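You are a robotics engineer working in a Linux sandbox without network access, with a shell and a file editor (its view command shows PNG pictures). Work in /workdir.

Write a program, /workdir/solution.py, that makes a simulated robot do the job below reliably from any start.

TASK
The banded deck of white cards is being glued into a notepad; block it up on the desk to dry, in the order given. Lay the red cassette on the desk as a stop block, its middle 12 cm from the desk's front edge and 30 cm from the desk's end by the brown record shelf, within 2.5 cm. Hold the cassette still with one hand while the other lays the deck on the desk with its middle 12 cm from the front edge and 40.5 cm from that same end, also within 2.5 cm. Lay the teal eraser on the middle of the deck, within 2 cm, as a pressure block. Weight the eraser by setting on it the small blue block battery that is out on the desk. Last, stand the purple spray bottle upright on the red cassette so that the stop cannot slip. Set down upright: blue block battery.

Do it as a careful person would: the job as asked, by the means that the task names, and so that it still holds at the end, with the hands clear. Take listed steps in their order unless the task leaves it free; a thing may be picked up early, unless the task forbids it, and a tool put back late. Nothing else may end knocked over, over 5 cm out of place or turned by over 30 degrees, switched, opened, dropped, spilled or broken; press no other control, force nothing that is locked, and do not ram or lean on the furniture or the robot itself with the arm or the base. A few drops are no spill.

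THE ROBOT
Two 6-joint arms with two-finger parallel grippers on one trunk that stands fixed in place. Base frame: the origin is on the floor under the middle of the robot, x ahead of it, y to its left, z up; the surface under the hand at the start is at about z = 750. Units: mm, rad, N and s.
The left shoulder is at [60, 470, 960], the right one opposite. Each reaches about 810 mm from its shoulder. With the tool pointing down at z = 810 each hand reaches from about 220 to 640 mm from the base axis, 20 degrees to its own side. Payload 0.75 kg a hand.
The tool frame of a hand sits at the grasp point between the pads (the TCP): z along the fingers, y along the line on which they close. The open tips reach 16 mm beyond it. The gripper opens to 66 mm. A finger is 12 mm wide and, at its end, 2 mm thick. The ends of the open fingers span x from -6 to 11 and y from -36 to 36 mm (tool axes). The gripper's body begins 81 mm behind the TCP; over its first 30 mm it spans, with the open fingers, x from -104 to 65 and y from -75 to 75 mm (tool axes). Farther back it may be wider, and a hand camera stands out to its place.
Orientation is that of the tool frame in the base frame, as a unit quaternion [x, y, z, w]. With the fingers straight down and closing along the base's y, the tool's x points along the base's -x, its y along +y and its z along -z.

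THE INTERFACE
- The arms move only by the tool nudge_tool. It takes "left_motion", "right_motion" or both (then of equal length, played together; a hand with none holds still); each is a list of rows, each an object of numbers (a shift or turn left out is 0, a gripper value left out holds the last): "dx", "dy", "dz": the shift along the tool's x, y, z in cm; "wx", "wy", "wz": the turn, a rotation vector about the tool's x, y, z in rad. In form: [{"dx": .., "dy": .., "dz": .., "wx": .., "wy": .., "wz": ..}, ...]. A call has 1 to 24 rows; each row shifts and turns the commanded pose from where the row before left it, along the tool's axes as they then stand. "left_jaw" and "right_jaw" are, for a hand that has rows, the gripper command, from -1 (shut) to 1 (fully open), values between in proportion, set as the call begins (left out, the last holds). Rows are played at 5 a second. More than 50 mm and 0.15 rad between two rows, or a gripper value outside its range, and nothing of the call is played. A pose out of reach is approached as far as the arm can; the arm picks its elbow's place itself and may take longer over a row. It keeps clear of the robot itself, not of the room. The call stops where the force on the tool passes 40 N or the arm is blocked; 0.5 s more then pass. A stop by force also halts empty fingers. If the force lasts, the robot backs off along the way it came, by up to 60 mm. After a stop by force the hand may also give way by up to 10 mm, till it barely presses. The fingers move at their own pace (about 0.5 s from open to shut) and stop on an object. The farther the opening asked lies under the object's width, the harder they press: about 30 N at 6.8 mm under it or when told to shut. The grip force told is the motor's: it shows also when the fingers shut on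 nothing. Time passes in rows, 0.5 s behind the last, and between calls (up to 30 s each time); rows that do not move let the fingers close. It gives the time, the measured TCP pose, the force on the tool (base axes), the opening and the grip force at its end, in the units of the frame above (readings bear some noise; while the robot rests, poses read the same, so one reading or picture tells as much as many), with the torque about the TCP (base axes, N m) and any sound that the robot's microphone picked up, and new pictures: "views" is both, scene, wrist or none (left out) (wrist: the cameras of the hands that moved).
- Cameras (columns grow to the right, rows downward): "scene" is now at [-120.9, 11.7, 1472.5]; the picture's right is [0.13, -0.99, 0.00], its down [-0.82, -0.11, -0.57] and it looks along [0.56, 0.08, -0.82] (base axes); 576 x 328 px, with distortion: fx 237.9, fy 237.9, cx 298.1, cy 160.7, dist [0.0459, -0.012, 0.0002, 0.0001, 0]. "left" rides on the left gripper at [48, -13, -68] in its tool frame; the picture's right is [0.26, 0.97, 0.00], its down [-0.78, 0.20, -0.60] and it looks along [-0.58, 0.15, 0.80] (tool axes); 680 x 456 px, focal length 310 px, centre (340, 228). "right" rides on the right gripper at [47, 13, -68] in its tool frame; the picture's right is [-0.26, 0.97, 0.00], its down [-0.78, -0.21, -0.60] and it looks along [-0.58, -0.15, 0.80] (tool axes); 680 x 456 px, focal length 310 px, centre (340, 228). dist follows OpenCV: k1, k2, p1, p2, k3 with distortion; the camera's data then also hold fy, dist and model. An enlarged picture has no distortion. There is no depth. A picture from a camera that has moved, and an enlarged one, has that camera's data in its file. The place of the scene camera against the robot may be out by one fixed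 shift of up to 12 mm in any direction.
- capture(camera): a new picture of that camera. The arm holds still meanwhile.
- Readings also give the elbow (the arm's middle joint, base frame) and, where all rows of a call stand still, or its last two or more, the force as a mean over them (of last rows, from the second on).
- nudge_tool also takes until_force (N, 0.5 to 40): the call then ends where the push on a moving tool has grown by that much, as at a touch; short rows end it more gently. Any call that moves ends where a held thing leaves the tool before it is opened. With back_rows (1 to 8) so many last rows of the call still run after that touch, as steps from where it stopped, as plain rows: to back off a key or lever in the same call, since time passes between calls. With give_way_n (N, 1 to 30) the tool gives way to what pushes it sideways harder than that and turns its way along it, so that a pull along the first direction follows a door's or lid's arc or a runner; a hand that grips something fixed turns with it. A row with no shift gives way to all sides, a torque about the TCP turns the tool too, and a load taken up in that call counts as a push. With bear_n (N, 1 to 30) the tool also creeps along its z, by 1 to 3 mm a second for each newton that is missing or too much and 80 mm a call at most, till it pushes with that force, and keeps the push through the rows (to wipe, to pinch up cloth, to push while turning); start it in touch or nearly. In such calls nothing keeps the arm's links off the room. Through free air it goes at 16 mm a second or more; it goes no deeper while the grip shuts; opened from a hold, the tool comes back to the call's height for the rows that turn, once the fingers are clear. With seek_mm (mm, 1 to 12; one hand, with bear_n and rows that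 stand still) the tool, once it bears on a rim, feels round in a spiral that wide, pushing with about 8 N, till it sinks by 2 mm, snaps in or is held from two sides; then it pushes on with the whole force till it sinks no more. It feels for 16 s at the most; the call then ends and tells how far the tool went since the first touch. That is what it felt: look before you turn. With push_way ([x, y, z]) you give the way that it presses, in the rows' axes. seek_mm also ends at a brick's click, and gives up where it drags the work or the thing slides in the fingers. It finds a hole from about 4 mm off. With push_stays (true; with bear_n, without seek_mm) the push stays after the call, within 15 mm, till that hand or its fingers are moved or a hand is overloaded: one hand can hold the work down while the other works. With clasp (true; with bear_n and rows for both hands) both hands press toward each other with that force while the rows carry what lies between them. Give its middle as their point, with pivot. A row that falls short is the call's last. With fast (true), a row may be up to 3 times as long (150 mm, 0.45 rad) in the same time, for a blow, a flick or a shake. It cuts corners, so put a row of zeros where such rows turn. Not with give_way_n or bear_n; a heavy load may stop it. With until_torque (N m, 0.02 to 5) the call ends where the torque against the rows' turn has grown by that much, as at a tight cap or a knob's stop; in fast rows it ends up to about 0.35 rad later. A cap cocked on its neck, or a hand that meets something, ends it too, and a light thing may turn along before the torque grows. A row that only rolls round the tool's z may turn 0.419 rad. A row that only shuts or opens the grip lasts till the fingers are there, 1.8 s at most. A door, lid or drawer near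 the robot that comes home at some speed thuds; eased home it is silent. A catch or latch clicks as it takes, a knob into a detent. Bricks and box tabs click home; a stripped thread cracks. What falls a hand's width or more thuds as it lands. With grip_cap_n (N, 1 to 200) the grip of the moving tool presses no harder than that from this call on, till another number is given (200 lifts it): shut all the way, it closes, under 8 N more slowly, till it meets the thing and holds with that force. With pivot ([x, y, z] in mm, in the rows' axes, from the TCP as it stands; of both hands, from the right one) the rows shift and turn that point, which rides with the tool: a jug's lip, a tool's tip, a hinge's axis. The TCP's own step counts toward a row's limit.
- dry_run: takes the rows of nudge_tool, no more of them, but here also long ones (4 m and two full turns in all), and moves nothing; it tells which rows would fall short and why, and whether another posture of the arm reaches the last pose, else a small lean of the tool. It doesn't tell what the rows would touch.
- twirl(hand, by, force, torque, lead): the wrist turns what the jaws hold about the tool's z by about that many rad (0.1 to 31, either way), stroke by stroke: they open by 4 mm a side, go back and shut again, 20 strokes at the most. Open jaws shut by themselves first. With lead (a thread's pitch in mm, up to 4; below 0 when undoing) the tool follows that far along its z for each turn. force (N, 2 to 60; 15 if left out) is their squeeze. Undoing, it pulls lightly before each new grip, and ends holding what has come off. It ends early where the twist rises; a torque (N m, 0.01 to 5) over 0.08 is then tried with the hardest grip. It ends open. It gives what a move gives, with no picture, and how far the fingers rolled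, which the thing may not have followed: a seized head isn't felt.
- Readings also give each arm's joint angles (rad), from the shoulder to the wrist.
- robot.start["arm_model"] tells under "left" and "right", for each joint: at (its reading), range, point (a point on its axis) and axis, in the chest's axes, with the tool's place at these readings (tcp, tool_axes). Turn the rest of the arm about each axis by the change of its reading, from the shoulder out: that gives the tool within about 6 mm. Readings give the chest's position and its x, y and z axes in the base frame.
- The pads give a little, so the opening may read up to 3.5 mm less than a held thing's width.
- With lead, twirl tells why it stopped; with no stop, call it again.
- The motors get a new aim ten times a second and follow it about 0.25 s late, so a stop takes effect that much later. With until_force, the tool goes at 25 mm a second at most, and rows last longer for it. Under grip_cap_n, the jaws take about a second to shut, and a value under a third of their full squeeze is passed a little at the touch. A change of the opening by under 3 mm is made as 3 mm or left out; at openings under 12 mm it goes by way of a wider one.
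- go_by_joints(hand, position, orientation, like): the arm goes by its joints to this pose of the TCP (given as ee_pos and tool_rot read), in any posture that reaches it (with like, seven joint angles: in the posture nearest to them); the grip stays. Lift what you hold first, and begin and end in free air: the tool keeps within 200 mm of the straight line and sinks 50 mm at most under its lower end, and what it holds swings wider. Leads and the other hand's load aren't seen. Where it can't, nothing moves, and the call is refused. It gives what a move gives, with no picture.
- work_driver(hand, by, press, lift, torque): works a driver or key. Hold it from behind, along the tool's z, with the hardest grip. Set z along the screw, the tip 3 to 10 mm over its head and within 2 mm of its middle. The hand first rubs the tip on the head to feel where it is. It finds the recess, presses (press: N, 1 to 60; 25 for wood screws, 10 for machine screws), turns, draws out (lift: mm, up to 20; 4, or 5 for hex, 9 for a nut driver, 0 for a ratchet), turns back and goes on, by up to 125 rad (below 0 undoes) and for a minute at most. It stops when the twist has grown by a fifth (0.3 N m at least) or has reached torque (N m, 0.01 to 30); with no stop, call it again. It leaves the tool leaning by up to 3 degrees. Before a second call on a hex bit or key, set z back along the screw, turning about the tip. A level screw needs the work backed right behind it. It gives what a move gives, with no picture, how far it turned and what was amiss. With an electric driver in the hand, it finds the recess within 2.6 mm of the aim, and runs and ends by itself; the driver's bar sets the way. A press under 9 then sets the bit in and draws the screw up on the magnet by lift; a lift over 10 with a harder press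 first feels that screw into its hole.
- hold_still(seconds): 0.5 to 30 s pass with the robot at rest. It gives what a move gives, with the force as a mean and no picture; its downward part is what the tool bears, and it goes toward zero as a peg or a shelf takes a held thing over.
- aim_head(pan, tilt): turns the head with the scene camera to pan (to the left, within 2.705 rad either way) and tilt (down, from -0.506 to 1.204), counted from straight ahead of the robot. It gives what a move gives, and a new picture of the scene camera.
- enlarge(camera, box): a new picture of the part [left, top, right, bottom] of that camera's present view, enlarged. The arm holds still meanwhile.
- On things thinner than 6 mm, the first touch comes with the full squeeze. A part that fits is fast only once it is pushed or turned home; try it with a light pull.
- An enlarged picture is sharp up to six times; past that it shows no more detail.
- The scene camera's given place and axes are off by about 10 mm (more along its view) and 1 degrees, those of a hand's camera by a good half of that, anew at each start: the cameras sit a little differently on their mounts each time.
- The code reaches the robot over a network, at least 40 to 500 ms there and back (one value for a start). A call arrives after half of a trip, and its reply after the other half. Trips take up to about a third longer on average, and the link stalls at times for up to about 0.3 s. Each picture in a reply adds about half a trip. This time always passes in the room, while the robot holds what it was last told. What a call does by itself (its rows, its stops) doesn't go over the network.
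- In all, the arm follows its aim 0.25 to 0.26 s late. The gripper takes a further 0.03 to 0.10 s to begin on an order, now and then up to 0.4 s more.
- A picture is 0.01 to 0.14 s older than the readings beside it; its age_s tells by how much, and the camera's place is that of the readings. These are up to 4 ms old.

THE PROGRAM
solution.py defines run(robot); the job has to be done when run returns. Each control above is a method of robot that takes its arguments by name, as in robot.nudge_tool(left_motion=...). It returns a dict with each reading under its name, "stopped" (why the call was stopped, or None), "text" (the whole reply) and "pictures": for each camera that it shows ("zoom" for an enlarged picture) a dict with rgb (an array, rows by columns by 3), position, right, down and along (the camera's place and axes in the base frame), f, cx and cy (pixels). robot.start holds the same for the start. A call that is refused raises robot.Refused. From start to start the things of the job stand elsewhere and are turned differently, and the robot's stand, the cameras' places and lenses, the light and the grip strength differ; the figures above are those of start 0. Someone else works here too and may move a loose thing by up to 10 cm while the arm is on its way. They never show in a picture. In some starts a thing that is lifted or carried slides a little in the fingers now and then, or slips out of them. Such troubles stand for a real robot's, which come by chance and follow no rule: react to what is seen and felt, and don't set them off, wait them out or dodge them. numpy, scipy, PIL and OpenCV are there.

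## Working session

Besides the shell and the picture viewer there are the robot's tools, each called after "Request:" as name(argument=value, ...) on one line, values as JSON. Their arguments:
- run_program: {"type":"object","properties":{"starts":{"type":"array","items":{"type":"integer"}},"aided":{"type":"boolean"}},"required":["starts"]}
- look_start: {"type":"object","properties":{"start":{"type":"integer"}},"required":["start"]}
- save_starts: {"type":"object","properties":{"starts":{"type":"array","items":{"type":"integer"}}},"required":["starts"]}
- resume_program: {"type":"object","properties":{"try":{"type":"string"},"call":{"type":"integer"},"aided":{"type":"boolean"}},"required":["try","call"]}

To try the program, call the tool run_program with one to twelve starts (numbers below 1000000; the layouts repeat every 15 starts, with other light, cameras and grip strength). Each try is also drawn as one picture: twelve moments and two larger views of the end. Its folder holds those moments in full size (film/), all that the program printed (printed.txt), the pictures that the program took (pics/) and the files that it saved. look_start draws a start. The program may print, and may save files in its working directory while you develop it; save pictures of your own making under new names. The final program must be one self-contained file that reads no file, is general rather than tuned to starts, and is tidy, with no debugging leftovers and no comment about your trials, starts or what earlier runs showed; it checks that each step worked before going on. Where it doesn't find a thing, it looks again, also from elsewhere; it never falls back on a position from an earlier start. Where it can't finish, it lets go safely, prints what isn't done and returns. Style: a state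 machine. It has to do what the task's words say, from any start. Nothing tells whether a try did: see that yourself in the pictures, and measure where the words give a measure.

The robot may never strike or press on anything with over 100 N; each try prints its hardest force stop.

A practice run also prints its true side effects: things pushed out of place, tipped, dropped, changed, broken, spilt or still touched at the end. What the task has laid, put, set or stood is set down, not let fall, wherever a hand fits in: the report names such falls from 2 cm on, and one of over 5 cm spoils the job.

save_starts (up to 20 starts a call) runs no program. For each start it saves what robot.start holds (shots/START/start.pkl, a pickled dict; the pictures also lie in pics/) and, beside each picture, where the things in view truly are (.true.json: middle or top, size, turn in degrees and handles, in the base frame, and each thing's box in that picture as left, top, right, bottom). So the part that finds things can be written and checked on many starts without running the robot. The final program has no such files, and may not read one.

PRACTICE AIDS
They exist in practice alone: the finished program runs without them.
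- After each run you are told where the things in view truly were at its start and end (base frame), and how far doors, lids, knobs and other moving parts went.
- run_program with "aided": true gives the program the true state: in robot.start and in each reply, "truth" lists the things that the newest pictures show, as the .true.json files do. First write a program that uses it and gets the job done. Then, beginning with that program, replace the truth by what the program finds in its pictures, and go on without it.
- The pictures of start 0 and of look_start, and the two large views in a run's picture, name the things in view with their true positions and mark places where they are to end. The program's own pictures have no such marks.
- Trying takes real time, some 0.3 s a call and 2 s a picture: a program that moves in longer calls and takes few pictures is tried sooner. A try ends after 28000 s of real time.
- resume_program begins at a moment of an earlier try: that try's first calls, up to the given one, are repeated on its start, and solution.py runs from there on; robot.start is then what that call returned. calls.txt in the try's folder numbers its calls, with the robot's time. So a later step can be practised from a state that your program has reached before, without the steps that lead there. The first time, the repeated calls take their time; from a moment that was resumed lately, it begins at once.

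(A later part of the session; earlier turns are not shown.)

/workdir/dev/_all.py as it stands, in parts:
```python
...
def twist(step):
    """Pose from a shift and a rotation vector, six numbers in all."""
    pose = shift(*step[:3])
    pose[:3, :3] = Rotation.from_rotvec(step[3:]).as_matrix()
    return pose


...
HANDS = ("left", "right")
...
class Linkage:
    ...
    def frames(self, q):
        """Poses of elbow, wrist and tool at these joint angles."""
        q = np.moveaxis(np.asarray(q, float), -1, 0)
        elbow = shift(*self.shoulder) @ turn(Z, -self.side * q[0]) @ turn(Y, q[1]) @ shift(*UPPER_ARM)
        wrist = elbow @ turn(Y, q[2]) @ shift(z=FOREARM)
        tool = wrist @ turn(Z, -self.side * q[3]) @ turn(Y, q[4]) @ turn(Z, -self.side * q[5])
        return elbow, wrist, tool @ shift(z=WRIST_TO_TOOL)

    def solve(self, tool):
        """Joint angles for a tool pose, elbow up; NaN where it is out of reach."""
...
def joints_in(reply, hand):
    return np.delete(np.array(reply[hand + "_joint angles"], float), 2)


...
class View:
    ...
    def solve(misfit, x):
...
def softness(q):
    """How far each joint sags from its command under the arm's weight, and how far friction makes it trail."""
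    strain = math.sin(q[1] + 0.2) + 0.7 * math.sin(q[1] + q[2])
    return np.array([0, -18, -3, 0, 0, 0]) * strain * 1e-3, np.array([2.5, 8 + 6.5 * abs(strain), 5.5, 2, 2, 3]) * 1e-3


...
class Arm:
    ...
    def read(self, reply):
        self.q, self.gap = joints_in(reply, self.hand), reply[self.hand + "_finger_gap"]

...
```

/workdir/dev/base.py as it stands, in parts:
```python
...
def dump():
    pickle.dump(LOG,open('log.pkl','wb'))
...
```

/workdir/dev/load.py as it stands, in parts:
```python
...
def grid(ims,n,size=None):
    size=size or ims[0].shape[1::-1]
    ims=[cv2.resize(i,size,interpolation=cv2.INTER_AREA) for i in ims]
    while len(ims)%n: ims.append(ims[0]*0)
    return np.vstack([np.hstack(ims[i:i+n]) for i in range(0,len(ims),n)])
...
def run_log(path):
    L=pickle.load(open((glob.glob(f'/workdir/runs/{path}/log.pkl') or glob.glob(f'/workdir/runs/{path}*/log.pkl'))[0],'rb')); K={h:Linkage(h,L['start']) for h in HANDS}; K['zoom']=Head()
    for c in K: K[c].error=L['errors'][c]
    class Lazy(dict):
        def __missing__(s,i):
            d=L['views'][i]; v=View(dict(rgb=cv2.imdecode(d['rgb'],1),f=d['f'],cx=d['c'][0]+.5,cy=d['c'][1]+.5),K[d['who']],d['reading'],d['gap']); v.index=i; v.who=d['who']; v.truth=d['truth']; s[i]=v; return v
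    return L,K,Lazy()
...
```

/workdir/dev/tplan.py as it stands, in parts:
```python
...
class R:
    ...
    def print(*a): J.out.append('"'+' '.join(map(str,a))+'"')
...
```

```bash
cd /workdir; awk '$1>=800 && $1<=1010' runs/009_start12/dbg.txt | grep -v "  gap\|find\|view \|watch" | cut -c1-175 | head -90; grep -h -B2 -A1 "pressed" runs/009_start*/dbg.txt | grep -A2 "glide left.*gap 30\|glide left.*gap 29" | grep -v "^--" | grep "glide\|pressed" | cut -c1-150 | head -40
```

```text
 817.9 #353 search deck [107, 108, 109] True (474.4 -49.9 750.3 y-87.9 t0.0) true(473.0 -50.0 750 y-88 t0) sup 0.83 shown 2.77
 817.9 #353 HOLD
 826.6 #355   travel right (250.0 -450.0 1080.0 y-151.4 t0.0) err [-5.2  4.   1.1] q [ 0.1  -0.58  2.03  0.1   1.7  -0.33] gap 66.0
 835.0 #358   travel left (369.7 111.0 857.1 y-90.2 t40.0) err [48.3 29.8  1.4] q [0.52 0.4  1.92 1.15 0.61 1.3 ] gap 66.0
 836.3 #360 refit cassette [111] True (369.2 45.9 750.0 y-90.3 t0.0) true(369.0 45.0 750 y-90 t0) sup 0.89 shown 0.96
 839.0 #361   glide left (369.5 101.7 792.2 y-90.3 t40.0) err [ 1.1 -0.1 -7.5] [-0.1  0.2 -0.9] dq [ -3.  23.  -6.  28.  -0. -19.] F [-8.1, 7.6, 6.4] gap 66.0
 840.0 #362 refit cassette [112] True (369.7 46.5 750.6 y-90.1 t0.0) true(369.0 45.0 750 y-90 t0) sup 0.87 shown 0.75
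 840.0 #362 refit cassette [111, 112] True (369.6 46.4 750.8 y-90.2 t0.0) true(369.0 45.0 750 y-90 t0) sup 0.93 shown 1.72
 843.3 #364 TRULY MOVED cassette [369.0, 45.0, 755.0] -90.0 -> [369.0, 32.0, 755.0] -91.0 0
 843.3 #364   glide left (369.7 82.9 780.1 y-90.3 t40.0) err [-0.  -0.1 -6.8] [-0.5 -0.2 -0.2] dq [-2. 20. -9.  5.  4. -8.] F [-7.4, 8.7, 9.8] gap 29.9
 844.9 #365   glide left (369.7 82.9 780.1 y-90.3 t40.0) err [-0.5  0.1 -6.9] [-0.3 -0.3 -0.4] dq [ 0. 18. -6.  5. -1. -3.] F [7.9, -4.0, -4.5] gap 30.1
 846.3 #366   glide left (369.7 82.9 780.1 y-90.3 t40.0) err [-1.3  0.9 -6.2] [-0.3 -0.4 -0.3] dq [ 0. 14. -2.  2. -1. -1.] F [9.0, -8.9, -8.8] gap 29.9
 847.5 #367   glide left (369.7 82.9 773.1 y-90.3 t40.0) err [0.  1.1 1.3] [-0.1 -0.   0.2] dq [-3. -4.  2. -7.  3.  2.] F [-6.8, 5.6, 6.3] gap 29.9
 849.7 #368   pressed left (371.0 82.1 772.7 y-90.2 t40.5) F [-7.2, 6.3, 8.9] gap 29.9
 849.7 #368 refit cassette [113] True (369.0 32.3 750.2 y-90.1 t0.0) true(369.0 31.0 750 y-90 t0) sup 0.85 shown 0.57
 849.7 #368 APPROACH
 849.7 #368 PLAN deck right (474.5 -51.1 769.0 y-87.9 t20.0) -> (371.0 -68.2 769.1 y-90.0 t20.0) grip 0 
 857.4 #371   travel right (476.7 -113.0 836.9 y-87.9 t20.0) err [ 14.6 -15.9  -1.9] q [ 0.52  0.69  1.32  0.46  0.98 -1.22] gap 66.0
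 858.7 #373 refit deck [115] True (474.5 -50.5 749.9 y-88.0 t0.0) true(473.0 -50.0 750 y-88 t0) sup 0.72 shown 0.93
 861.2 #374   glide right (474.8 -61.9 796.8 y-88.0 t20.0) err [-0.2 -0.2 -2.3] [-0.2 -0.  -0.5] dq [ -1.   4.  -0.   4.  -1. -13.] F [-15.3, -12.4, 4.2] gap 66.0
 862.2 #375 refit deck [116] True (474.3 -46.0 749.6 y-88.0 t0.0) true(473.0 -50.0 750 y-88 t0) sup 0.68 shown 0.77
 862.2 #375 refit deck [115, 116] True (474.4 -49.6 749.6 y-88.0 t0.0) true(473.0 -50.0 750 y-88 t0) sup 0.76 shown 1.62
 862.2 #375 GRASP
 865.1 #376   glide right (463.6 -57.6 785.9 y-88.0 t23.8) err [-1.  -0.9 -8.7] [-0.7  0.6  0.6] dq [-1. 19. -9.  2.  6.  7.] F [15.5, 11.9, -7.6] gap 66.0
 866.7 #377   glide right (463.6 -57.6 785.9 y-88.0 t23.8) err [ 0.4 -0.5 -0.8] [0.  0.1 0.1] dq [-1.  1.  0. -2. -1.  3.] F [16.0, 12.6, -7.7] gap 66.0
 868.3 #378   glide right (466.1 -53.5 775.0 y-88.0 t23.8) err [0.7 0.8 5.5] [ 0.5 -0.6  0.1] dq [  0. -13.   8.   3.  -9.  -1.] F [-10.8, -10.6, 5.6] gap 66.0
 869.7 #379   glide right (466.1 -53.5 775.0 y-88.0 t23.8) err [1.9 1.6 1.5] [ 0.4 -0.3  0.1] dq [ 0.  1. -6. -1. -4.  2.] F [-12.8, -11.9, 2.8] gap 66.0
 871.1 #380   glide right (466.1 -53.5 775.0 y-88.0 t23.8) err [1.4 1.2 0.2] [ 0.2 -0.2  0.2] dq [ 0.  3. -6. -1. -2.  4.] F [3.4, 2.7, -0.3] gap 66.0
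 872.7 #381   glide right (476.1 -53.2 775.0 y-88.0 t23.8) err [-3.4  2.  -0.3] [-0.5 -0.  -0.3] dq [ 5. -0.  0.  6.  5. -5.] F [-15.8, -10.0, 6.1] gap 66.0
 874.1 #382   glide right (476.1 -53.2 775.0 y-88.0 t23.8) err [ 0.5  0.1 -0.5] [-0.2  0.1 -0.1] dq [-1.  4. -7.  1.  6. -3.] F [-12.5, -8.5, 5.1] gap 66.0
 877.0 #383   glide right (480.5 -50.6 768.3 y-88.0 t20.0) err [ 2.5 -1.6 -1. ] [ 0.5 -0.  -0. ] dq [ -3.  -0.   5.  -3. -11.  -2.] F [-18.2, -12.6, 3.3] gap 66.0
 878.4 #384   glide right (480.5 -50.6 768.3 y-88.0 t20.0) err [ 1.2 -0.4  1.1] [-0.1 -0.2  0.2] dq [-3.  1. -4.  4.  5. -0.] F [-17.2, -13.1, 2.8] gap 66.0
 881.8 #386   glide right (481.6 -50.5 790.8 y-88.1 t20.3) err [-0.1 -0.5 -4.3] [-0.1  0.2 -0.1] dq [ 0.  8. -2. -2. -2. -2.] F [9.4, 7.4, -8.8] gap 57.0
 882.8 #387 load deck [-0.1  0.  -0.8  0.  -0.   0.3] (481.3 -49.7 767.0 y-87.6 t0.4) true(480.0 -50.0 768 y-88 t0) gap 57.0
 885.9 #388   travel right (371.0 -68.3 789.9 y-90.3 t20.0) err [ 0.7  2.8 -1.3] q [ 0.78  0.63  1.62  0.51  0.69 -1.03] gap 57.0
 887.0 #389 load deck [-0.2  0.  -0.8  0.  -0.   0.3] (370.9 -64.6 768.6 y-90.4 t0.9) true(370.0 -64.0 769 y-91 t0) gap 57.0
 887.0 #389 refit cassette [118] True (371.3 26.7 749.6 y-89.4 t0.0) true(371.0 28.0 750 y-90 t0) sup 0.56 shown 0.42
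 887.0 #389 SET_DOWN
 888.7 #390   glide right (370.9 -68.3 776.8 y-90.3 t20.0) err [1.7 2.1 4.9] [ 0.5 -0.3 -0.3] dq [ 2. -8. -4. -7. -0.  5.] F [2.7, 2.4, 4.7] gap 57.0
 890.3 #391   glide right (370.9 -68.3 776.8 y-90.3 t20.0) err [-0.5  0.4  1.7] [ 0.3 -0.2 -0.1] dq [ 2. -6.  5. -0. -5.  1.] F [1.2, 0.6, 5.4] gap 57.0
 891.9 #392   glide right (370.9 -68.3 776.8 y-90.3 t20.0) err [-0.2  0.9  2.1] [ 0.1 -0.1  0.2] dq [ 2. -4. -1. -3.  2.  8.] F [-10.7, -10.2, 5.8] gap 57.0
 893.5 #393   glide right (370.9 -68.3 771.8 y-90.3 t20.0) err [-0.1 -0.1  1.3] [-0.2 -0.2 -0. ] dq [-2. -3.  1.  8.  3. -8.] F [-0.1, 0.1, 11.6] gap 57.0
 895.4 #394   pressed right (370.9 -68.4 773.1 y-90.3 t20.2) F [-1.2, 0.3, 7.0] gap 57.0
 899.0 #396   glide right (370.5 -80.1 799.2 y-90.2 t20.0) err [-2.2 -5.3 -6.8] [-0.5  1.1  0.2] dq [ -2.   8.   9. -10.   2.   5.] F [11.0, 11.3, -9.1] gap 66.0
 899.0 #396 CHECK
 903.6 #399   glide right (370.9 -130.1 837.0 y-90.0 t20.0) err [-2.5 -2.4 -2.6] [-0.7  0.6  0.2] dq [-0.  3.  3. -5. 10.  5.] F [11.1, 9.8, -7.1] gap 66.0
 904.6 #400 refit deck [120, 121] True (371.2 -68.9 754.6 y-90.9 t0.0) true(370.0 -67.0 750 y-91 t6) sup 0.54 shown 1.93
 904.6 #400 SAID CHECK: the deck is not in its place
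 904.6 #400 RECOVER
 907.9 #402   glide right (368.9 -149.2 882.1 y-90.1 t19.4) err [-2.9 -1.3 -2.5] [-0.3  0.4  0.2] dq [ 3. -1.  9. -3. -2.  7.] F [1.0, 1.7, -8.2] gap 66.0
 911.3 #403   glide left (371.0 114.6 826.7 y-90.2 t40.5) err [ -3.3   3.7 -11.7] [-0.2 -1.6 -0.1] dq [  5.  17.   9. -10. -19.   1.] F [9.6, -9.1, -10.6] gap 29.9
 917.6 #406   travel right (250.0 -450.0 1080.0 y-151.4 t0.0) err [-6.7  6.4  3.8] q [ 0.11 -0.6   2.03  0.1   1.71 -0.36] gap 66.0
 924.6 #408   travel left (200.0 420.0 1100.0 y151.4 t0.0) err [-15.6   2.1   0.9] q [ 0.49 -0.75  2.05 -0.05  1.82  0.07] gap 66.0
 924.6 #409 APPROACH
 924.6 #409 PLAN cassette right (371.3 21.2 766.9 y90.6 t10.0) -> (371.0 46.6 767.6 y90.0 t10.0) grip 1 
 933.5 #412   travel right (371.1 40.9 856.7 y90.6 t10.0) err [ 22.7 -15.7  -3.7] q [0.9  0.9  0.83 0.22 1.3  2.49] gap 66.0
 934.8 #414 refit cassette [125] True (367.9 32.1 750.2 y-88.9 t0.0) true(368.0 34.0 750 y-89 t0) sup 0.71 shown 0.83
 937.1 #415   glide right (368.1 21.5 797.0 y91.1 t10.0) err [ -1.7  -1.7 -11.2] [ 0.6 -0.4  0.3] dq [ -1.  17.   5.   6. -10.  -1.] F [11.8, 15.0, -2.6] gap 66.0
 938.1 #416 refit cassette [126] True (367.6 34.9 750.9 y-88.9 t0.0) true(368.0 34.0 750 y-89 t0) sup 0.57 shown 0.60
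 938.1 #416 refit cassette [125, 126] True (367.8 32.1 750.5 y-88.8 t0.0) true(368.0 34.0 750 y-89 t0) sup 0.68 shown 1.41
 938.1 #416 GRASP
 941.0 #417   glide right (353.9 23.2 786.2 y91.2 t16.5) err [-0.3 -2.3 -9.8] [ 0.6 -1.1  0.2] dq [ -2.  23. -12.   2.  11.   2.] F [12.1, 18.0, -7.3] gap 66.0
 942.5 #418   glide right (353.9 23.2 786.2 y91.2 t16.5) err [-0.6 -0.4 -0.4] [ 0.2 -0.3  0.1] dq [ 0.  2. -3.  2.  7.  2.] F [10.8, 17.2, -6.6] gap 66.0
 944.2 #419   glide right (356.6 25.2 774.7 y91.2 t16.5) err [0.9 1.3 5.1] [-0.4  0.3 -0.2] dq [ 1. -9. -0. -5.  1.  1.] F [-9.7, -14.7, 4.8] gap 66.0
 945.6 #420   glide right (356.6 25.2 774.7 y91.2 t16.5) err [1.1 3.2 2.9] [-0.5  0.9 -0.2] dq [  1.  -4.  -0.  -2. -13.  -1.] F [0.9, 3.0, 5.5] gap 66.0
 947.0 #421   glide right (356.6 25.2 774.7 y91.2 t16.5) err [-0.3 -0.1 -1.3] [0.3 0.2 0.5] dq [-2.  1.  2.  9. -4.  1.] F [-4.6, -7.0, 4.8] gap 65.8
 948.6 #422   glide right (369.6 25.5 774.7 y91.2 t16.5) err [-1.3 -0.2 -1.3] [ 0.2 -0.3 -0.1] dq [ 2.  3. -3. -1.  6.  1.] F [-12.4, -16.3, 3.3] gap 66.0
 951.4 #423   glide right (378.4 26.9 767.7 y91.2 t10.0) err [-0.3 -1.9 -1.5] [-0.4 -0.2 -0.2] dq [  1.  -7.  18.  -8. -14.   1.] F [-15.1, -18.1, 4.6] gap 66.0
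 952.8 #424   glide right (378.4 26.9 767.7 y91.2 t10.0) err [ 0.7 -0.9 -1.7] [ 0.2 -0.   0. ] dq [-3.  3. -1.  3.  0. -4.] F [-15.5, -18.0, 3.1] gap 66.0
 956.4 #426   glide right (379.6 26.9 786.4 y91.1 t10.0) err [-0.3 -2.  -7.8] [ 0.3 -0.6  0.1] dq [-1. 15. -3. -2.  0. -0.] F [-0.5, 1.1, -8.7] gap 63.5
 957.4 #427 load cassette [-0.1  0.   1.4 -0.   0.   0. ] (379.2 30.5 763.0 y-88.8 t0.8) true(378.0 31.0 762 y-94 t1) gap 63.5
 958.9 #428 TRULY MOVED banded card deck [370.0, -70.0, 767.0] -91.0 -> [370.0, -70.0, 755.0] -93.0 0
 958.9 #428   glide right (379.5 25.2 787.1 y91.1 t9.4) err [0.9 1.4 3.8] [-0.1  0.2  0.2] dq [ -0.  -1. -11.  -0.   9.   4.] F [9.4, 13.5, -7.8] gap 63.5
 959.9 #429 load cassette [-0.5 -1.   3.4 -0.   0.  -1. ] (380.3 32.2 778.2 y-90.0 t0.6) true(380.0 32.0 775 y-94 t0) gap 63.5
 961.4 #430   travel right (372.1 46.1 784.2 y91.0 t10.0) err [3.4 1.1 6.8] q [0.95 1.   0.84 0.21 1.16 2.52] gap 63.5
 962.4 #431 load cassette [-0.1 -1.1  3.2  0.   0.  -1.8] (374.8 53.3 777.7 y-91.1 t0.8) true(375.0 54.0 774 y-94 t1) gap 63.5
 962.4 #431 SET_DOWN
 964.3 #432   glide right (372.3 46.5 771.4 y91.8 t10.0) err [0.3 1.  2.2] [ 0.   0.2 -0.2] dq [-0. -2. -4.  3.  3. -4.] F [-2.2, -3.6, 4.0] gap 63.5
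 965.7 #433   glide right (372.3 46.5 771.4 y91.8 t10.0) err [0.6 0.8 1.3] [-0.1  0.2 -0.2] dq [-0. -1. -3.  1. -0. -4.] F [-0.9, -3.1, 4.2] gap 63.5
 967.3 #434   glide right (372.3 46.5 766.4 y91.8 t10.0) err [-0.8  0.6  0.5] [-0.   0.1 -0.1] dq [ 2. -2.  2.  1. -2. -1.] F [-5.7, -9.7, 4.4] gap 63.5
 969.1 #435   pressed right (372.2 48.1 767.1 y91.9 t10.4) F [-0.8, -2.6, 8.0] gap 63.5
 972.6 #437   glide right (372.6 42.2 795.5 y91.7 t10.4) err [ -2.6  -2.  -10.2] [ 0.7 -0.8  0.2] dq [ 1. 18. -1.  1.  2.  3.] F [12.1, 17.1, -7.9] gap 66.0
 972.6 #437 CHECK
 977.1 #440   glide right (371.0 33.5 851.3 y90.1 t10.0) err [-0.3  0.9  0.5] [-0.3 -0.3 -0.2] dq [ 4.  3. -9. -7.  6.  3.] F [0.1, 1.8, -9.1] gap 66.0
 978.1 #441 refit cassette [131, 132] True (369.8 52.2 751.0 y-93.8 t0.0) true(370.0 53.0 750 y-94 t0) sup 0.75 shown 1.47
 978.1 #441 HOLD
 985.6 #443   travel right (250.0 -450.0 1080.0 y-151.4 t0.0) err [-6.3  9.1  8.3] q [ 0.15 -0.6   2.02  0.07  1.7  -0.3 ] gap 66.0
 994.4 #446   travel left (369.3 80.2 865.7 y-63.8 t20.0) err [ 56.9  47.6 -11.1] q [0.7  0.44 1.71 0.2  0.65 2.73] gap 66.0
 995.6 #448 refit cassette [134] True (369.3 54.5 750.0 y-94.2 t0.0) true(370.0 53.0 750 y-94 t0) sup 0.90 shown 0.89
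 998.3 #449   glide left (363.0 95.3 801.2 y-64.2 t20.0) err [  0.2   0.8 -16.1] [-0.8 -1.3 -1.4] dq [ -6.  44. -17.  23.   1.  -3.] F [1.4, -0.7, 5.4] gap 66.0
 278.1 #112   glide left (370.9 89.0 772.2 y-91.7 t40.0) err [ 1.9 -1.8  1.4] [ 0.2  0.  -0. ] dq [ 2.  0. -8. -7. -3. 12.] F [-9.0, 7.2, 7.6] gap 30.
 280.3 #113   pressed left (374.6 84.9 773.1 y-91.6 t40.6) F [-4.2, 5.0, 9.0] gap 30.1
 423.0 #179   glide left (370.6 86.9 772.7 y-91.5 t40.0) err [ 0.2 -0.6  2.7] [0.2 0.5 0.2] dq [ -1.  -6.   4.  12.   2. -12.] F [2.4, -0.1, 5.5] gap 
 425.2 #180   pressed left (371.1 84.2 773.3 y-91.2 t40.9) F [-4.3, 4.0, 8.6] gap 30.1
 565.8 #243   glide left (368.1 86.6 775.3 y-90.6 t30.0) err [ 1.  -1.7  5.4] [0.4 0.5 0.7] dq [  0. -11.   1.   6.   0. -13.] F [-7.2, 5.9, 5.8] gap 
 568.0 #244   pressed left (370.3 82.4 774.8 y-91.3 t31.2) F [-10.6, 8.7, 10.5] gap 30.4
 707.2 #305   glide left (369.8 63.3 773.1 y-90.5 t40.0) err [ 1.5 -1.6  4. ] [0.1 0.2 0.3] dq [ -0.  -6.  -6. -13.   4.  12.] F [-9.9, 7.1, 5.6] gap 
 709.4 #306   pressed left (372.7 59.6 773.2 y-91.1 t40.7) F [-7.5, 7.6, 10.3] gap 30.1
 847.5 #367   glide left (369.7 82.9 773.1 y-90.3 t40.0) err [0.  1.1 1.3] [-0.1 -0.   0.2] dq [-3. -4.  2. -7.  3.  2.] F [-6.8, 5.6, 6.3] gap 29.9
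 849.7 #368   pressed left (371.0 82.1 772.7 y-90.2 t40.5) F [-7.2, 6.3, 8.9] gap 29.9
1006.6 #455   glide left (367.2 86.1 775.8 y-64.3 t20.0) err [-1.9 -0.4  0.5] [-0.1 -0.2  0.2] dq [ 3. -2.  0. -2.  6.  1.] F [-1.9, 1.2, 3.9] gap 29.
1008.8 #456   pressed left (367.7 83.1 775.4 y-64.4 t20.8) F [-5.4, 6.6, 8.0] gap 29.9
 261.5 #95   glide left (323.3 70.0 777.6 y149.8 t40.1) err [-0.   1.2  2.4] [ 0.1  0.3 -0. ] dq [ -3. -10.   4.  23.  -6. -25.] F [-3.6, 9.6, 5.4] ga
 263.8 #96   pressed left (325.1 68.7 779.1 y149.8 t40.4) F [-3.2, 7.7, 8.7] gap 30.1
 335.9 #126   glide left (423.5 32.7 777.5 y-89.2 t20.0) err [ 0.1 -0.7 -0.2] [ 0.  0. -0.] dq [ 1.  2. -3. -1.  1.  2.] F [-12.4, 13.6, 4.6] gap 30.0
 338.3 #127   pressed left (425.8 29.5 775.7 y-89.2 t20.6) F [-6.1, 7.1, 9.2] gap 30.0
 302.5 #125   glide left (371.6 234.3 777.3 y-90.4 t30.0) err [ 0.4 -0.7  1.1] [0.1 0.2 0.3] dq [ 0. -2. -1.  2.  2. -4.] F [-8.5, 3.9, 7.7] gap 30.0
 304.8 #126   pressed left (373.1 232.4 777.5 y-91.0 t30.5) F [-7.0, 3.7, 7.7] gap 29.9
 229.4 #90   glide left (363.4 123.4 777.9 y149.6 t40.0) err [ 1.8 -0.3  1.2] [ 0.2 -0.1 -0.1] dq [ -6.  -2.  -2. -14.  -5.  11.] F [-4.5, 7.6, 9.2] g
 231.6 #91   pressed left (366.2 121.7 779.4 y149.6 t40.6) F [-2.8, 7.5, 10.7] gap 30.0
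 247.1 #96   glide left (417.8 132.8 774.4 y-89.2 t20.0) err [ 1.3 -0.4 -0.7] [-0.2  0.1 -0.3] dq [-2.  5. -7.  4.  4. -0.] F [-11.1, 8.3, 5.3] gap 30
 249.2 #97   pressed left (421.7 130.5 773.6 y-89.1 t20.5) F [-8.4, 7.4, 7.9] gap 30.2
```

```bash
cd /workdir; cat > /tmp/lag.py <<'E'
exec(open('/workdir/dev/load.py').read())
def jac(link,q):
    T=link.frames(q)[2]; J=np.zeros((6,6))
    for j in range(6):
        d=np.zeros(6); d[j]=1e-5; T2=link.frames(q+d)[2]
        J[:3,j]=(T2[:3,3]-T[:3,3])/1e-5/1000; J[3:,j]=Rotation.from_matrix(T2[:3,:3]@T[:3,:3].T).as_rotvec()/1e-5
    return J
D={}
for p in sorted(glob.glob('/workdir/runs/00[89]_start*/log.pkl')):
    name=p.split('/')[-2]; L,K,V=run_log(name)
    for h in HANDS:
        link=K[h]; q0=joints_in(L['start'],h); cmd=link.frames(q0+softness(q0)[0])[2]; rows_=[]; qp=q0
        for n,kw,r in L['nudges']:
            if n!='nudge_tool' or h+'_motion' not in kw: continue
            if 'bear_n' in kw or r['stopped']: break
            for row in kw[h+'_motion']:
                cmd=cmd@twist(np.array([row.get(k,0) for k in ('dx','dy','dz','wx','wy','wz')])*[10,10,10,1,1,1])
            q=joints_in(r,h); a=link.solve(cmd)
            if len(kw[h+'_motion'])<24 and r[h+'_finger_gap']>65:
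                tau=jac(link,q).T@np.r_[r[h+'_ft_force'],r[h+'_torque']]
                rows_.append(np.r_[q,a-q,tau])
            qp=q
        D[name,h]=np.array(rows_)
pickle.dump(D,open('/tmp/D.pkl','wb'))
for k,A in D.items():
    q,e,tau=A[:,:6],A[:,6:12],A[:,12:]
    out=[]
    for j in range(6):
        F=np.c_[tau[:,j],np.ones(len(A)),np.sin(q[:,1]+.2),np.sin(q[:,1]+q[:,2])] if j in(1,2) else np.c_[tau[:,j],np.ones(len(A))]
        c=np.linalg.lstsq(F,e[:,j]*1e3,rcond=None)[0]
        out.append('%5.1f (%.1f/%.1f) t%.2f'%(c[0],(F@c-e[:,j]*1e3).std(),e[:,j].std()*1e3,np.percentile(abs(tau[:,j]),80)))
    print('%-12s %-5s %2d'%(*k,len(A)),' | '.join(out))
E
python3 /tmp/lag.py
```

```text
008_start12  left  26  -5.1 (3.6/4.5) t0.65 |  -6.5 (13.2/16.9) t1.04 |  -1.0 (3.4/5.4) t4.68 |  -7.6 (4.1/4.4) t0.35 |  -0.5 (4.3/4.5) t3.21 | -23.7 (4.9/5.1) t0.07
008_start12  right 30  -2.0 (2.7/3.2) t1.02 |  -2.3 (16.0/16.2) t1.10 |  -1.7 (5.0/8.7) t4.68 |  -8.8 (3.8/4.2) t0.25 |   0.1 (6.5/6.5) t3.46 |   1.8 (5.2/5.2) t0.07
008_start13  left  23  -0.0 (4.0/4.0) t1.06 |   0.1 (3.3/4.1) t2.76 |  -1.7 (3.5/7.7) t5.44 |   2.5 (6.0/6.1) t0.28 |   1.1 (4.6/5.2) t4.08 | -23.2 (6.8/6.9) t0.08
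008_start13  right 30  -0.9 (5.9/6.0) t1.10 |  -0.1 (13.6/15.2) t1.22 |  -1.5 (5.8/7.9) t4.82 |  -6.9 (3.5/4.0) t0.41 |  -0.2 (4.8/4.8) t3.69 | -82.9 (6.0/8.2) t0.10
008_start5   left  29  -0.3 (4.4/4.5) t1.06 |   2.2 (12.2/14.1) t2.48 |  -0.8 (4.3/6.6) t6.09 |  -3.8 (4.5/4.7) t0.49 |  -0.3 (5.2/5.3) t4.77 | -42.1 (5.7/6.0) t0.05
008_start5   right 30  -2.0 (5.0/5.2) t0.98 |  -2.7 (12.8/13.4) t1.57 |  -1.1 (5.6/6.7) t4.90 |  -2.7 (5.8/5.8) t0.43 |  -0.1 (4.6/4.6) t3.46 | -26.5 (7.2/7.4) t0.08
008_start7   left  37   0.3 (3.2/3.2) t0.74 |  -4.9 (12.6/14.4) t2.06 |  -1.6 (3.0/6.3) t4.41 |   4.0 (7.2/7.3) t0.35 |  -0.4 (4.6/4.6) t2.83 | -25.5 (8.4/8.4) t0.05
008_start7   right 29  -3.7 (3.0/4.0) t1.12 |  -1.9 (13.6/14.4) t1.29 |  -1.9 (3.6/7.1) t4.52 |  -8.4 (3.7/4.2) t0.34 |   0.3 (4.0/4.1) t2.74 | -43.9 (4.7/5.2) t0.07
009_start12  left  40  -2.4 (4.1/4.5) t0.93 | -10.7 (13.4/16.0) t1.31 |  -1.2 (6.2/7.3) t4.69 |  -6.9 (4.3/4.7) t0.46 |  -0.6 (5.4/5.6) t3.14 |  -1.3 (5.9/5.9) t0.09
009_start12  right 32   0.2 (2.7/2.7) t1.18 |  -1.5 (16.8/17.1) t1.42 |  -1.1 (4.8/7.0) t5.04 |  -0.8 (5.0/5.0) t0.33 |   0.2 (4.6/4.6) t3.55 | -43.7 (4.9/5.4) t0.06
009_start15  left  31  -2.4 (6.2/6.5) t1.17 |  -0.2 (17.1/17.3) t2.00 |  -1.5 (4.3/7.5) t4.97 |  -3.9 (3.4/3.6) t0.46 |   0.9 (3.6/4.3) t3.16 | -50.2 (4.7/5.2) t0.06
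009_start15  right 30  -0.4 (4.6/4.6) t1.18 |  -2.4 (15.4/15.8) t1.47 |  -2.1 (4.5/8.8) t4.53 |   0.0 (3.7/3.7) t0.45 |   0.8 (3.8/4.3) t3.03 | -36.9 (4.5/4.9) t0.07
009_start17  left  25  -0.3 (4.3/4.3) t0.67 |   2.6 (16.0/18.7) t1.80 |  -1.3 (5.0/7.3) t5.16 |  -5.7 (4.4/4.7) t0.38 |   0.1 (3.4/3.4) t3.72 | -64.7 (4.8/6.1) t0.08
009_start17  right 31  -0.8 (3.8/3.8) t1.41 |  -1.2 (14.9/15.5) t2.64 |  -1.1 (3.9/7.6) t5.53 |  -4.7 (3.4/3.7) t0.38 |   0.0 (4.7/4.7) t3.98 | -52.8 (4.7/5.4) t0.07
009_start18  left  25  -1.4 (3.4/3.7) t0.87 |  -4.7 (14.1/16.7) t2.10 |  -2.0 (3.4/7.7) t5.59 |  -8.9 (4.3/5.1) t0.46 |   0.4 (4.8/4.8) t3.46 | -59.0 (4.2/5.6) t0.09
009_start18  right 30  -2.1 (2.9/3.3) t1.07 |  -8.3 (11.8/14.8) t1.34 |  -1.6 (2.0/5.3) t3.42 |  -6.6 (5.9/6.1) t0.39 |   0.3 (4.0/4.1) t2.42 | -25.9 (6.3/6.4) t0.07
009_start5   left  30  -0.0 (3.5/3.5) t1.40 |   0.2 (16.6/17.8) t1.46 |  -2.0 (2.2/9.4) t5.34 |  -0.2 (5.0/5.0) t0.43 |   1.1 (3.2/4.7) t3.70 | -55.3 (4.5/5.3) t0.07
009_start5   right 33  -1.6 (3.6/3.8) t0.99 |  -1.8 (15.0/16.7) t1.57 |  -1.8 (4.6/8.4) t4.64 |  -9.7 (4.0/4.8) t0.36 |   0.1 (3.5/3.5) t2.90 | -16.1 (5.0/5.1) t0.10
009_start7   left  33  -0.4 (3.4/3.4) t1.09 |  -3.5 (9.8/14.3) t1.46 |  -1.1 (2.4/6.1) t4.90 |  -3.0 (4.4/4.5) t0.37 |  -0.3 (3.0/3.1) t3.58 | -28.3 (5.0/5.2) t0.08
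009_start7   right 31  -1.1 (4.1/4.3) t1.64 |   4.9 (15.4/16.4) t1.09 |  -1.5 (2.6/7.3) t5.20 |   2.8 (3.9/4.0) t0.47 |  -0.3 (4.3/4.4) t3.72 | -26.8 (4.8/5.0) t0.08
```

```bash
cd /workdir; cat > /tmp/lag2.py <<'E'
s=open('/tmp/lag.py').read()
s=s.replace("T=link.frames(q)[2]; J","T=link.frames(q)[1]; J").replace("T2=link.frames(q+d)[2]","T2=link.frames(q+d)[1]").replace("for j in range(6):\n        F=","for j in range(3):\n        F=").replace("np.r_[r[h+'_ft_force'],r[h+'_torque']]","np.r_[r[h+'_ft_force'],0,0,0]")
exec(s)
import matplotlib; matplotlib.use('Agg'); import matplotlib.pyplot as plt
f,ax=plt.subplots(2,4,figsize=(16,8))
for a,k in zip(ax.ravel(),list(D)[8:16]):
    A=D[k]; sag=np.array([softness(q)[0] for q in A[:,:6]]); play=np.array([softness(q)[1] for q in A[:,:6]])
    for j in range(3): a.plot(A[:,12+j],(A[:,6+j]-sag[:,j])*1e3,'.')
    a.set_title(str(k)); a.grid()
plt.tight_layout(); plt.savefig('/workdir/view/w.png',dpi=80)
E
rm -f view/w.png; python3 /tmp/lag2.py 2>&1 | tail -24
```

```text
008_start12  right 30  -4.6 (2.5/3.2) t0.65 |  -6.6 (4.3/16.2) t2.96 |  -4.7 (5.9/8.7) t1.63
008_start13  left  23  -6.8 (3.4/4.0) t0.40 |  -5.2 (2.2/4.1) t2.17 |  -3.7 (3.0/7.7) t2.02
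008_start13  right 30 -10.2 (4.4/6.0) t0.55 |  -6.1 (3.1/15.2) t2.91 |  -4.6 (6.1/7.9) t1.67
008_start5   left  29  -6.2 (3.2/4.5) t0.65 |  -5.8 (3.7/14.1) t2.91 |  -2.2 (4.4/6.6) t2.01
008_start5   right 30  -8.9 (4.1/5.2) t0.50 |  -6.6 (3.9/13.4) t2.58 |  -3.0 (5.1/6.7) t1.94
008_start7   left  37  -2.1 (3.1/3.2) t0.47 |  -6.6 (3.3/14.4) t2.40 |  -3.6 (2.4/6.3) t1.88
008_start7   right 29  -6.8 (2.6/4.0) t0.56 |  -7.4 (3.0/14.4) t2.71 |  -3.9 (3.9/7.1) t2.04
009_start12  left  40  -6.8 (3.6/4.5) t0.56 |  -6.6 (4.5/16.0) t3.04 |  -3.9 (5.5/7.3) t1.78
009_start12  right 32  -4.4 (2.0/2.7) t0.54 |  -6.9 (3.1/17.1) t2.89 |  -3.2 (5.2/7.0) t1.64
009_start15  left  31  -6.2 (5.6/6.5) t0.61 |  -6.8 (5.2/17.3) t3.30 |  -3.2 (4.9/7.5) t1.88
009_start15  right 30  -4.7 (4.1/4.6) t0.65 |  -7.4 (2.7/15.8) t2.88 |  -4.8 (5.1/8.8) t1.70
009_start17  left  25  -3.3 (4.1/4.3) t0.52 |  -6.8 (2.9/18.7) t3.33 |  -4.1 (5.2/7.3) t1.82
009_start17  right 31  -7.5 (3.0/3.8) t0.44 |  -6.4 (2.7/15.5) t3.28 |  -3.0 (3.9/7.6) t2.03
009_start18  left  25  -5.1 (3.1/3.7) t0.53 |  -7.9 (3.1/16.7) t2.41 |  -3.5 (5.0/7.7) t2.39
009_start18  right 30  -4.0 (2.8/3.3) t0.59 |  -6.9 (3.8/14.8) t2.39 |  -3.6 (2.5/5.3) t1.32
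009_start5   left  30  -4.4 (3.0/3.5) t0.46 |  -7.5 (3.3/17.8) t3.40 |  -4.5 (3.5/9.4) t2.06
009_start5   right 33  -5.9 (3.1/3.8) t0.46 |  -7.1 (3.0/16.7) t2.75 |  -4.6 (4.9/8.4) t1.67
009_start7   left  33  -2.8 (3.2/3.4) t0.55 |  -5.6 (2.8/14.3) t3.46 |  -2.2 (2.8/6.1) t1.72
009_start7   right 31  -6.9 (3.2/4.3) t0.58 |  -6.5 (2.3/16.4) t3.14 |  -4.2 (3.3/7.3) t2.12
Traceback (most recent call last):
  File "/tmp/lag2.py", line 4, in <module>
    import matplotlib; matplotlib.use('Agg'); import matplotlib.pyplot as plt
    ^^^^^^^^^^^^^^^^^
ModuleNotFoundError: No module named 'matplotlib'
```

```bash
cd /workdir; cat > /tmp/lag3.py <<'E'
exec(open('/workdir/dev/load.py').read())
def jac(link,q,k):
    T=link.frames(q)[k]; R=link.frames(q)[2]; J=np.zeros((6,6))
    for j in range(6):
        d=np.zeros(6); d[j]=1e-5; T2=link.frames(q+d)[k]; R2=link.frames(q+d)[2]
        J[:3,j]=(T2[:3,3]-T[:3,3])/1e-5/1000; J[3:,j]=Rotation.from_matrix(R2[:3,:3]@R[:3,:3].T).as_rotvec()/1e-5
    return J
A=[]
for p in sorted(glob.glob('/workdir/runs/00[89]_start*/log.pkl')):
    name=p.split('/')[-2]; L,K,V=run_log(name)
    for h in HANDS:
        link=K[h]; prev=None
        for n,kw,r in L['nudges']:
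            if n!='nudge_tool' or h+'_motion' not in kw: continue
            q=joints_in(r,h); F=np.array(r[h+'_ft_force']); M=np.array(r[h+'_torque'])
            Jw=jac(link,q,1); Jt=jac(link,q,2)
            feat=np.array([Jw[:3].T@F, Jt[:3].T@F, Jt[3:].T@M])
            rows=kw[h+'_motion']; ok=not('bear_n' in kw or r['stopped']) and len(rows)<24 and not any(rows[-1].values())
            if prev is not None and ok and any(any(x.values()) for x in rows) and r[h+'_finger_gap']>65.5 and r[h+'_ee_pos'][2]>785:
                c0=link.frames(prev[0]+softness(prev[0])[0])[2]; c=c0
                for row in rows: c=c@twist(np.array([row.get(k,0) for k in ('dx','dy','dz','wx','wy','wz')])*[10,10,10,1,1,1])
                if np.linalg.norm(c[:3,3]-c0[:3,3])<110:
                    de=(link.solve(c)-link.solve(c0))-(q-prev[0])-(softness(q)[0]-softness(prev[0])[0])
                    A.append((de*1e3,feat-prev[1],feat,q,link.solve(c)-link.solve(c0)))
            prev=(q,feat) if ok else None
pickle.dump(A,open('/tmp/A.pkl','wb'))
de=np.array([a[0] for a in A]); f=np.array([a[1] for a in A]); print(len(A))
for j in range(6):
    for cols in ([0],[1],[2],[0,2],[1,2],[0,1,2]):
        F=f[:,cols,j]
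        if abs(F).max()<1e-6: continue
        c=np.linalg.lstsq(F,de[:,j],rcond=None)[0]
        print(j,cols,c.round(1),'res %.1f / %.1f'%((F@c-de[:,j]).std(),de[:,j].std()))
E
python3 /tmp/lag3.py
```

```text
198
0 [0] [-4.1] res 3.1 / 3.7
0 [1] [-0.9] res 3.6 / 3.7
0 [2] [7.2] res 3.6 / 3.7
0 [0, 2] [-3.9  2.1] res 3.1 / 3.7
0 [1, 2] [-0.6  5.7] res 3.6 / 3.7
0 [0, 1, 2] [-4.1  0.3  2.5] res 3.1 / 3.7
1 [0] [-6.3] res 5.8 / 22.0
1 [1] [-2.4] res 21.3 / 22.0
1 [2] [7.2] res 22.0 / 22.0
1 [0, 2] [-6.5 -6.1] res 5.3 / 22.0
1 [1, 2] [-3.4 -8. ] res 21.0 / 22.0
1 [0, 1, 2] [-6.5  0.2 -5.2] res 5.2 / 22.0
2 [0] [-3.] res 7.0 / 9.5
2 [1] [-1.2] res 7.2 / 9.5
2 [2] [5.1] res 9.2 / 9.5
2 [0, 2] [-3.9 -6.5] res 6.7 / 9.5
2 [1, 2] [-1.3 -1.8] res 7.2 / 9.5
2 [0, 1, 2] [-3.1 -0.3 -5.9] res 6.7 / 9.5
3 [1] [-2.4] res 5.5 / 5.5
3 [2] [-5.4] res 5.5 / 5.5
3 [0, 2] [ 0.  -5.4] res 5.5 / 5.5
3 [1, 2] [-2.8 -6.8] res 5.4 / 5.5
3 [0, 1, 2] [ 0.  -2.8 -6.8] res 5.4 / 5.5
4 [1] [0.1] res 7.2 / 7.2
4 [2] [-8.3] res 6.4 / 7.2
4 [0, 2] [ 0.  -8.3] res 6.4 / 7.2
4 [1, 2] [-0.2 -8.8] res 6.3 / 7.2
4 [0, 1, 2] [ 0.  -0.2 -8.8] res 6.3 / 7.2
5 [2] [-36.5] res 7.1 / 7.6
5 [0, 2] [  0.  -36.5] res 7.1 / 7.6
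5 [1, 2] [  0.  -36.5] res 7.1 / 7.6
5 [0, 1, 2] [  0.   -0.  -36.5] res 7.1 / 7.6
```

```bash
cd /workdir; cat > /tmp/lag4.py <<'E'
exec(open('/workdir/dev/load.py').read())
A=pickle.load(open('/tmp/A.pkl','rb'))
f=np.array([a[2] for a in A]); q=np.array([a[3] for a in A]); dq=np.array([a[4] for a in A]); de=np.array([a[0] for a in A]); df=np.array([a[1] for a in A])
play=np.array([softness(x)[1] for x in q])*1e3
for j,C in ((0,5),(1,6.5),(2,3.5)):
    for s in (1,-1):
        m=s*dq[:,j]>0.04
        lag=-C*f[m,0,j]
        print(j,s,m.sum(),'lag',np.percentile(lag,[5,25,50,75,95]).round(1),'play',play[m,j].mean().round(1),'res',(lag-s*play[m,j]).mean().round(1),(lag-s*play[m,j]).std().round(1))
# all three joints against all three torques
for j in range(3):
    F=np.c_[df[:,0,:3],df[:,2,:]]; c=np.linalg.lstsq(F,de[:,j],rcond=None)[0]; print(j,c.round(1),(F@c-de[:,j]).std().round(1))
E
python3 /tmp/lag4.py; grep -h "glide\|load bottle" runs/009_start15/dbg.txt | tail -22 | cut -c1-160
```

```text
0 1 42 lag [-0.2  1.1  2.1  2.4  3.1] play 2.5 res -0.7 1.1
0 -1 57 lag [-4.1 -3.1 -1.9 -1.   0.5] play 2.5 res 0.5 1.6
1 1 81 lag [ 9.  11.7 13.8 15.4 17.9] play 16.7 res -3.1 2.9
1 -1 85 lag [-32.1 -29.7 -26.6 -23.4 -18.6] play 16.7 res -9.6 3.5
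2 1 67 lag [2.  3.6 5.2 6.4 7.7] play 5.5 res -0.6 2.1
2 -1 80 lag [-9.6 -8.2 -6.9 -5.6 -4.6] play 5.5 res -1.5 1.7
0 [-3.20000000e+00 -1.00000000e-01  3.00000000e-01 -2.70000000e+00 -4.74903288e+10  4.74903288e+10  4.40000000e+00  8.00000000e-01 -1.75000000e+01] 2.9
1 [ 5.00000000e-01 -6.50000000e+00  3.00000000e-01 -5.20000000e+00 -4.64820455e+09  4.64820455e+09  1.10000000e+00  5.00000000e-01  6.00000000e+00] 5.1
2 [-7.00000000e-01  1.00000000e-01 -3.90000000e+00  3.20000000e+00  2.12429395e+10 -2.12429395e+10  5.50000000e+00  9.30000000e+00 -1.06000000e+01] 6.6
 410.7 #176   glide right (328.4 -54.1 820.4 y-89.9 t20.0) err [0.5 1.7 0.2] [ 0.1 -0.1  0.2] dq [ 1.  3. -6. -0.  0.  5.] F [-5.5, -7.3, 2.4] gap 16.3
 412.1 #177   glide right (328.4 -54.1 815.4 y-89.9 t20.0) err [0.5 1.  0. ] [ 0.2 -0.1 -0. ] dq [ 1.  1. -1. -2. -5.  2.] F [1.6, 2.9, 5.4] gap 16.3
 418.6 #180   glide right (329.3 -70.1 852.6 y-90.2 t20.2) err [ 0.5 -4.  -6. ] [-0.6  0.8  0.3] dq [-7. 11.  2. -0.  6. -3.] F [6.0, 7.4, -7.4] gap 50.4
 423.4 #183   glide right (331.0 -116.7 881.3 y-90.0 t20.0) err [ 0.5  1.5 -0.5] [0.1 0.1 0.2] dq [ 3.  5. -6. -5.  0. 10.] F [9.6, 11.7, -4.8] gap 65.9
 439.5 #190   glide left (381.7 183.6 1010.6 y46.5 t0.0) err [ 1.2  0.8 -5.2] [ 0.3  0.1 -0. ] dq [-2.  7.  8. -3. -9. -1.] F [14.2, -11.4, 3.8] gap 65.9
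 443.0 #193   glide left (381.7 183.6 994.6 y46.5 t0.0) err [-0.3 -1.9  2. ] [-0.2  0.2  0. ] dq [ 5. -1. -6. -3.  2.  5.] F [8.5, -6.1, 4.2] gap 56.0
 444.4 #194   glide left (381.7 183.6 994.6 y46.5 t0.0) err [-1.7 -1.5 -0.1] [ 0.  -0.   0.5] dq [ 5. -1.  1.  0.  0. -3.] F [2.1, -2.4, 3.2] gap 56.0
 446.7 #195   glide left (381.7 183.6 958.6 y46.5 t0.0) err [ 3.1 -0.5 -2.1] [ 0.3 -0.  -0.2] dq [ -4.  14. -14.   0.   6.  -0.] F [-0.2, -1.1, 5.1] gap 56.0
 448.2 #196   glide left (381.7 183.6 958.6 y46.5 t0.0) err [-0.7  1.4 -7. ] [ 1.   0.1 -0.2] dq [-0. 12.  6. -3. -1.  4.] F [9.4, -8.8, 0.5] gap 56.0
 449.6 #197   glide left (381.7 183.6 958.6 y46.5 t0.0) err [-0.6 -0.6 -1.1] [ 0.2 -0.3  0.4] dq [-0.  3. -1.  4.  2. -8.] F [2.9, -3.6, -5.5] gap 56.0
 453.6 #199   glide left (380.8 183.3 989.1 y46.1 t0.4) err [-2.3  2.6 -9.9] [1.3 0.1 0.1] dq [ 0.  9. 20. -2. -6. -1.] F [3.0, -2.4, -14.9] gap 23.8
 454.6 #201 load bottle [ 1.6 -0.4  1.1  0.  -0.  -0.1] (378.2 191.9 773.9 y45.9 t1.5) true(372.4 193.1 773 y48 t1) gap 23.8
 456.5 #202   glide left (378.8 185.5 989.5 y46.0 t1.5) err [-0.3  0.3  0.6] [-0. -0.  0.] dq [ 0. -2.  1.  0.  1. -0.] F [1.2, -0.7, -13.6] gap 23.8
 457.6 #204 load bottle [ 1.4 -0.8  1.3  0.  -0.  -0.2] (378.4 191.4 784.3 y45.8 t1.5) true(372.4 193.1 783 y48 t1) gap 23.8
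 461.7 #207 load bottle [ 0.9 -1.1  3.   0.1 -0.  -0.2] (355.2 118.3 790.1 y67.7 t0.7) true(348.2 121.9 788 y70 t0) gap 23.8
 466.4 #211 load bottle [ 0.5 -1.1  3.1  0.1 -0.  -0.1] (328.8 43.4 785.2 y89.7 t0.3) true(321.7 47.5 783 y92 t0) gap 23.8
 468.6 #212   glide left (323.9 39.6 972.9 y90.9 t0.1) err [-0.8 -1.5 -0.7] [ 0.  -0.2 -0. ] dq [ 2.  2. -1.  2. -3.  3.] F [1.8, -2.0, 1.4] gap 23.8
 470.1 #213   glide left (323.9 39.6 972.9 y90.9 t0.1) err [-0.9 -0.3 -2.8] [ 0.   0.2 -0. ] dq [ 2.  2.  6. -1. -5.  3.] F [8.2, -14.5, -3.3] gap 23.8
 471.6 #214   glide left (323.9 39.6 972.9 y90.9 t0.1) err [ 0.5  1.2 -1.6] [ 0.2  0.2 -0.1] dq [-3.  2.  2.  2.  2. -1.] F [-2.4, 3.9, -12.9] gap 23.8
 473.0 #215   glide left (323.9 39.6 967.9 y90.9 t0.1) err [0.3 1.4 0.2] [ 0.2  0.1 -0.1] dq [-3. -1.  1.  2.  4. -1.] F [11.3, -16.8, -1.8] gap 23.8
 480.6 #218   glide left (324.0 41.5 1016.8 y91.0 t0.0) err [-2.8  2.9 10.1] [-0.8 -1.3  0.1] dq [  2. -40.  33.  -1. -20.  -0.] F [-9.1, 15.4, -7.9] gap 55.8
 484.6 #221   glide left (325.7 75.0 1054.0 y90.9 t0.0) err [-2.3  0.2  0.1] [ 0.  -0.2 -0. ] dq [ 3. -9. 14.  3. -8.  3.] F [7.1, -11.0, 1.4] gap 65.8
```

```bash
cd /workdir; cat > /tmp/lag5.py <<'E'
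exec(open('/workdir/dev/load.py').read())
def torque(link,q,F):
    w=link.frames(q+1e-4*np.eye(6)[:3])[1][:,:3,3]-link.frames(q)[1][:3,3]
    return w@F*10
ALL=[]
for p in sorted(glob.glob('/workdir/runs/00[6-9]_start*/log.pkl')):
    name=p.split('/')[-2]; L,K,V=run_log(name)
    if 'nudges' not in L: continue
    for h in HANDS:
        link=K[h]
        for n,kw,r in L['nudges']:
            if n!='nudge_tool' or h+'_motion' not in kw: continue
            rows=kw[h+'_motion']
            if 'bear_n' in kw or r['stopped'] or any(rows[-1].values()) or r[h+'_finger_gap']<45 or r[h+'_ee_pos'][2]<785: continue
            mv=[x for x in rows if any(x.values())]
            if len(mv)<4: continue
            q=joints_in(r,h); c=link.frames(q)[2]; qs=[q]
            for row in mv[::-1][:5]:
                c=c@np.linalg.inv(twist(np.array([row.get(k,0) for k in ('dx','dy','dz','wx','wy','wz')])*[10,10,10,1,1,1])); qs.append(link.solve(c))
            qs=np.array(qs)[::-1]; d=np.diff(qs,axis=0)[:,:3]
            if np.isnan(d).any(): continue
            sgn=np.where((d>0).all(0)&(d.sum(0)>[.015,.06,.03]),1,0)-np.where((d<0).all(0)&(d.sum(0)<[-.015,-.06,-.03]),1,0)
            ALL.append((name+h[0],q,sgn,-torque(link,q,np.array(r[h+'_ft_force']))))
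names=np.array([a[0] for a in ALL]); q=np.array([a[1] for a in ALL]); s=np.array([a[2] for a in ALL]); t=np.array([a[3] for a in ALL])
strain=np.sin(q[:,1]+.2)+.7*np.sin(q[:,1]+q[:,2]); fore=np.sin(q[:,1]+q[:,2])
for j in range(3):
    m=s[:,j]!=0; x=(strain if j==1 else fore)[m]
    F=np.c_[s[m,j],s[m,j]*abs(x),np.ones(m.sum()),x]; c=np.linalg.lstsq(F,t[m,j],rcond=None)[0]; res=t[m,j]-F@c
    print(j,m.sum(),c.round(2),res.std().round(2),'x',np.percentile(x,[5,50,95]).round(2))
    rr=[];out=[]
    for n in sorted(set(names)):
        k=names[m]==n; G=np.c_[F[k,:2]@c[:2],F[k,2:]@c[2:]]; b=np.linalg.lstsq(G,t[m,j][k],rcond=None)[0]; rr+=list(t[m,j][k]-G@b); out.append(b)
    print('   per arm',np.std(rr).round(2),np.array(out).std(0).round(2),np.array(out)[:,0].round(2))
E
python3 /tmp/lag5.py
```

```text
0 483 [ 0.44 -0.12 -0.21  0.23] 0.27 x [0.71 0.93 1.  ]
   per arm 0.25 [0.26 3.22] [0.71 1.11 0.95 0.72 0.63 1.33 0.86 1.06 0.41 0.86 1.41 1.02 1.15 1.19 1.1  1.04 0.62 1.08 0.94 1.1  0.9  1.03 1.42 1.   0.43 1.23]
1 424 [ 1.62  1.07  0.08 -0.75] 0.43 x [0.2  1.19 1.58]
   per arm 0.39 [0.06 0.15] [0.94 0.96 0.99 0.9  0.94 1.02 1.04 1.17 0.93 0.94 1.06 1.05 1.   0.99 1.07 1.03 0.9  0.97 0.98 0.94 1.01 0.9  1.05 1.04 0.98 1.  ]
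2 487 [ 2.46 -0.92 -0.11 -0.05] 0.59 x [0.73 0.94 1.  ]
   per arm 0.53 [0.16 0.69] [1.1  0.96 1.16 1.05 1.01 1.11 0.91 0.5  1.27 1.09 1.14 1.   0.97 0.98 0.85 0.89 0.92 0.97 1.06 1.25 1.12 0.71 1.   0.92 1.   1.04]
```

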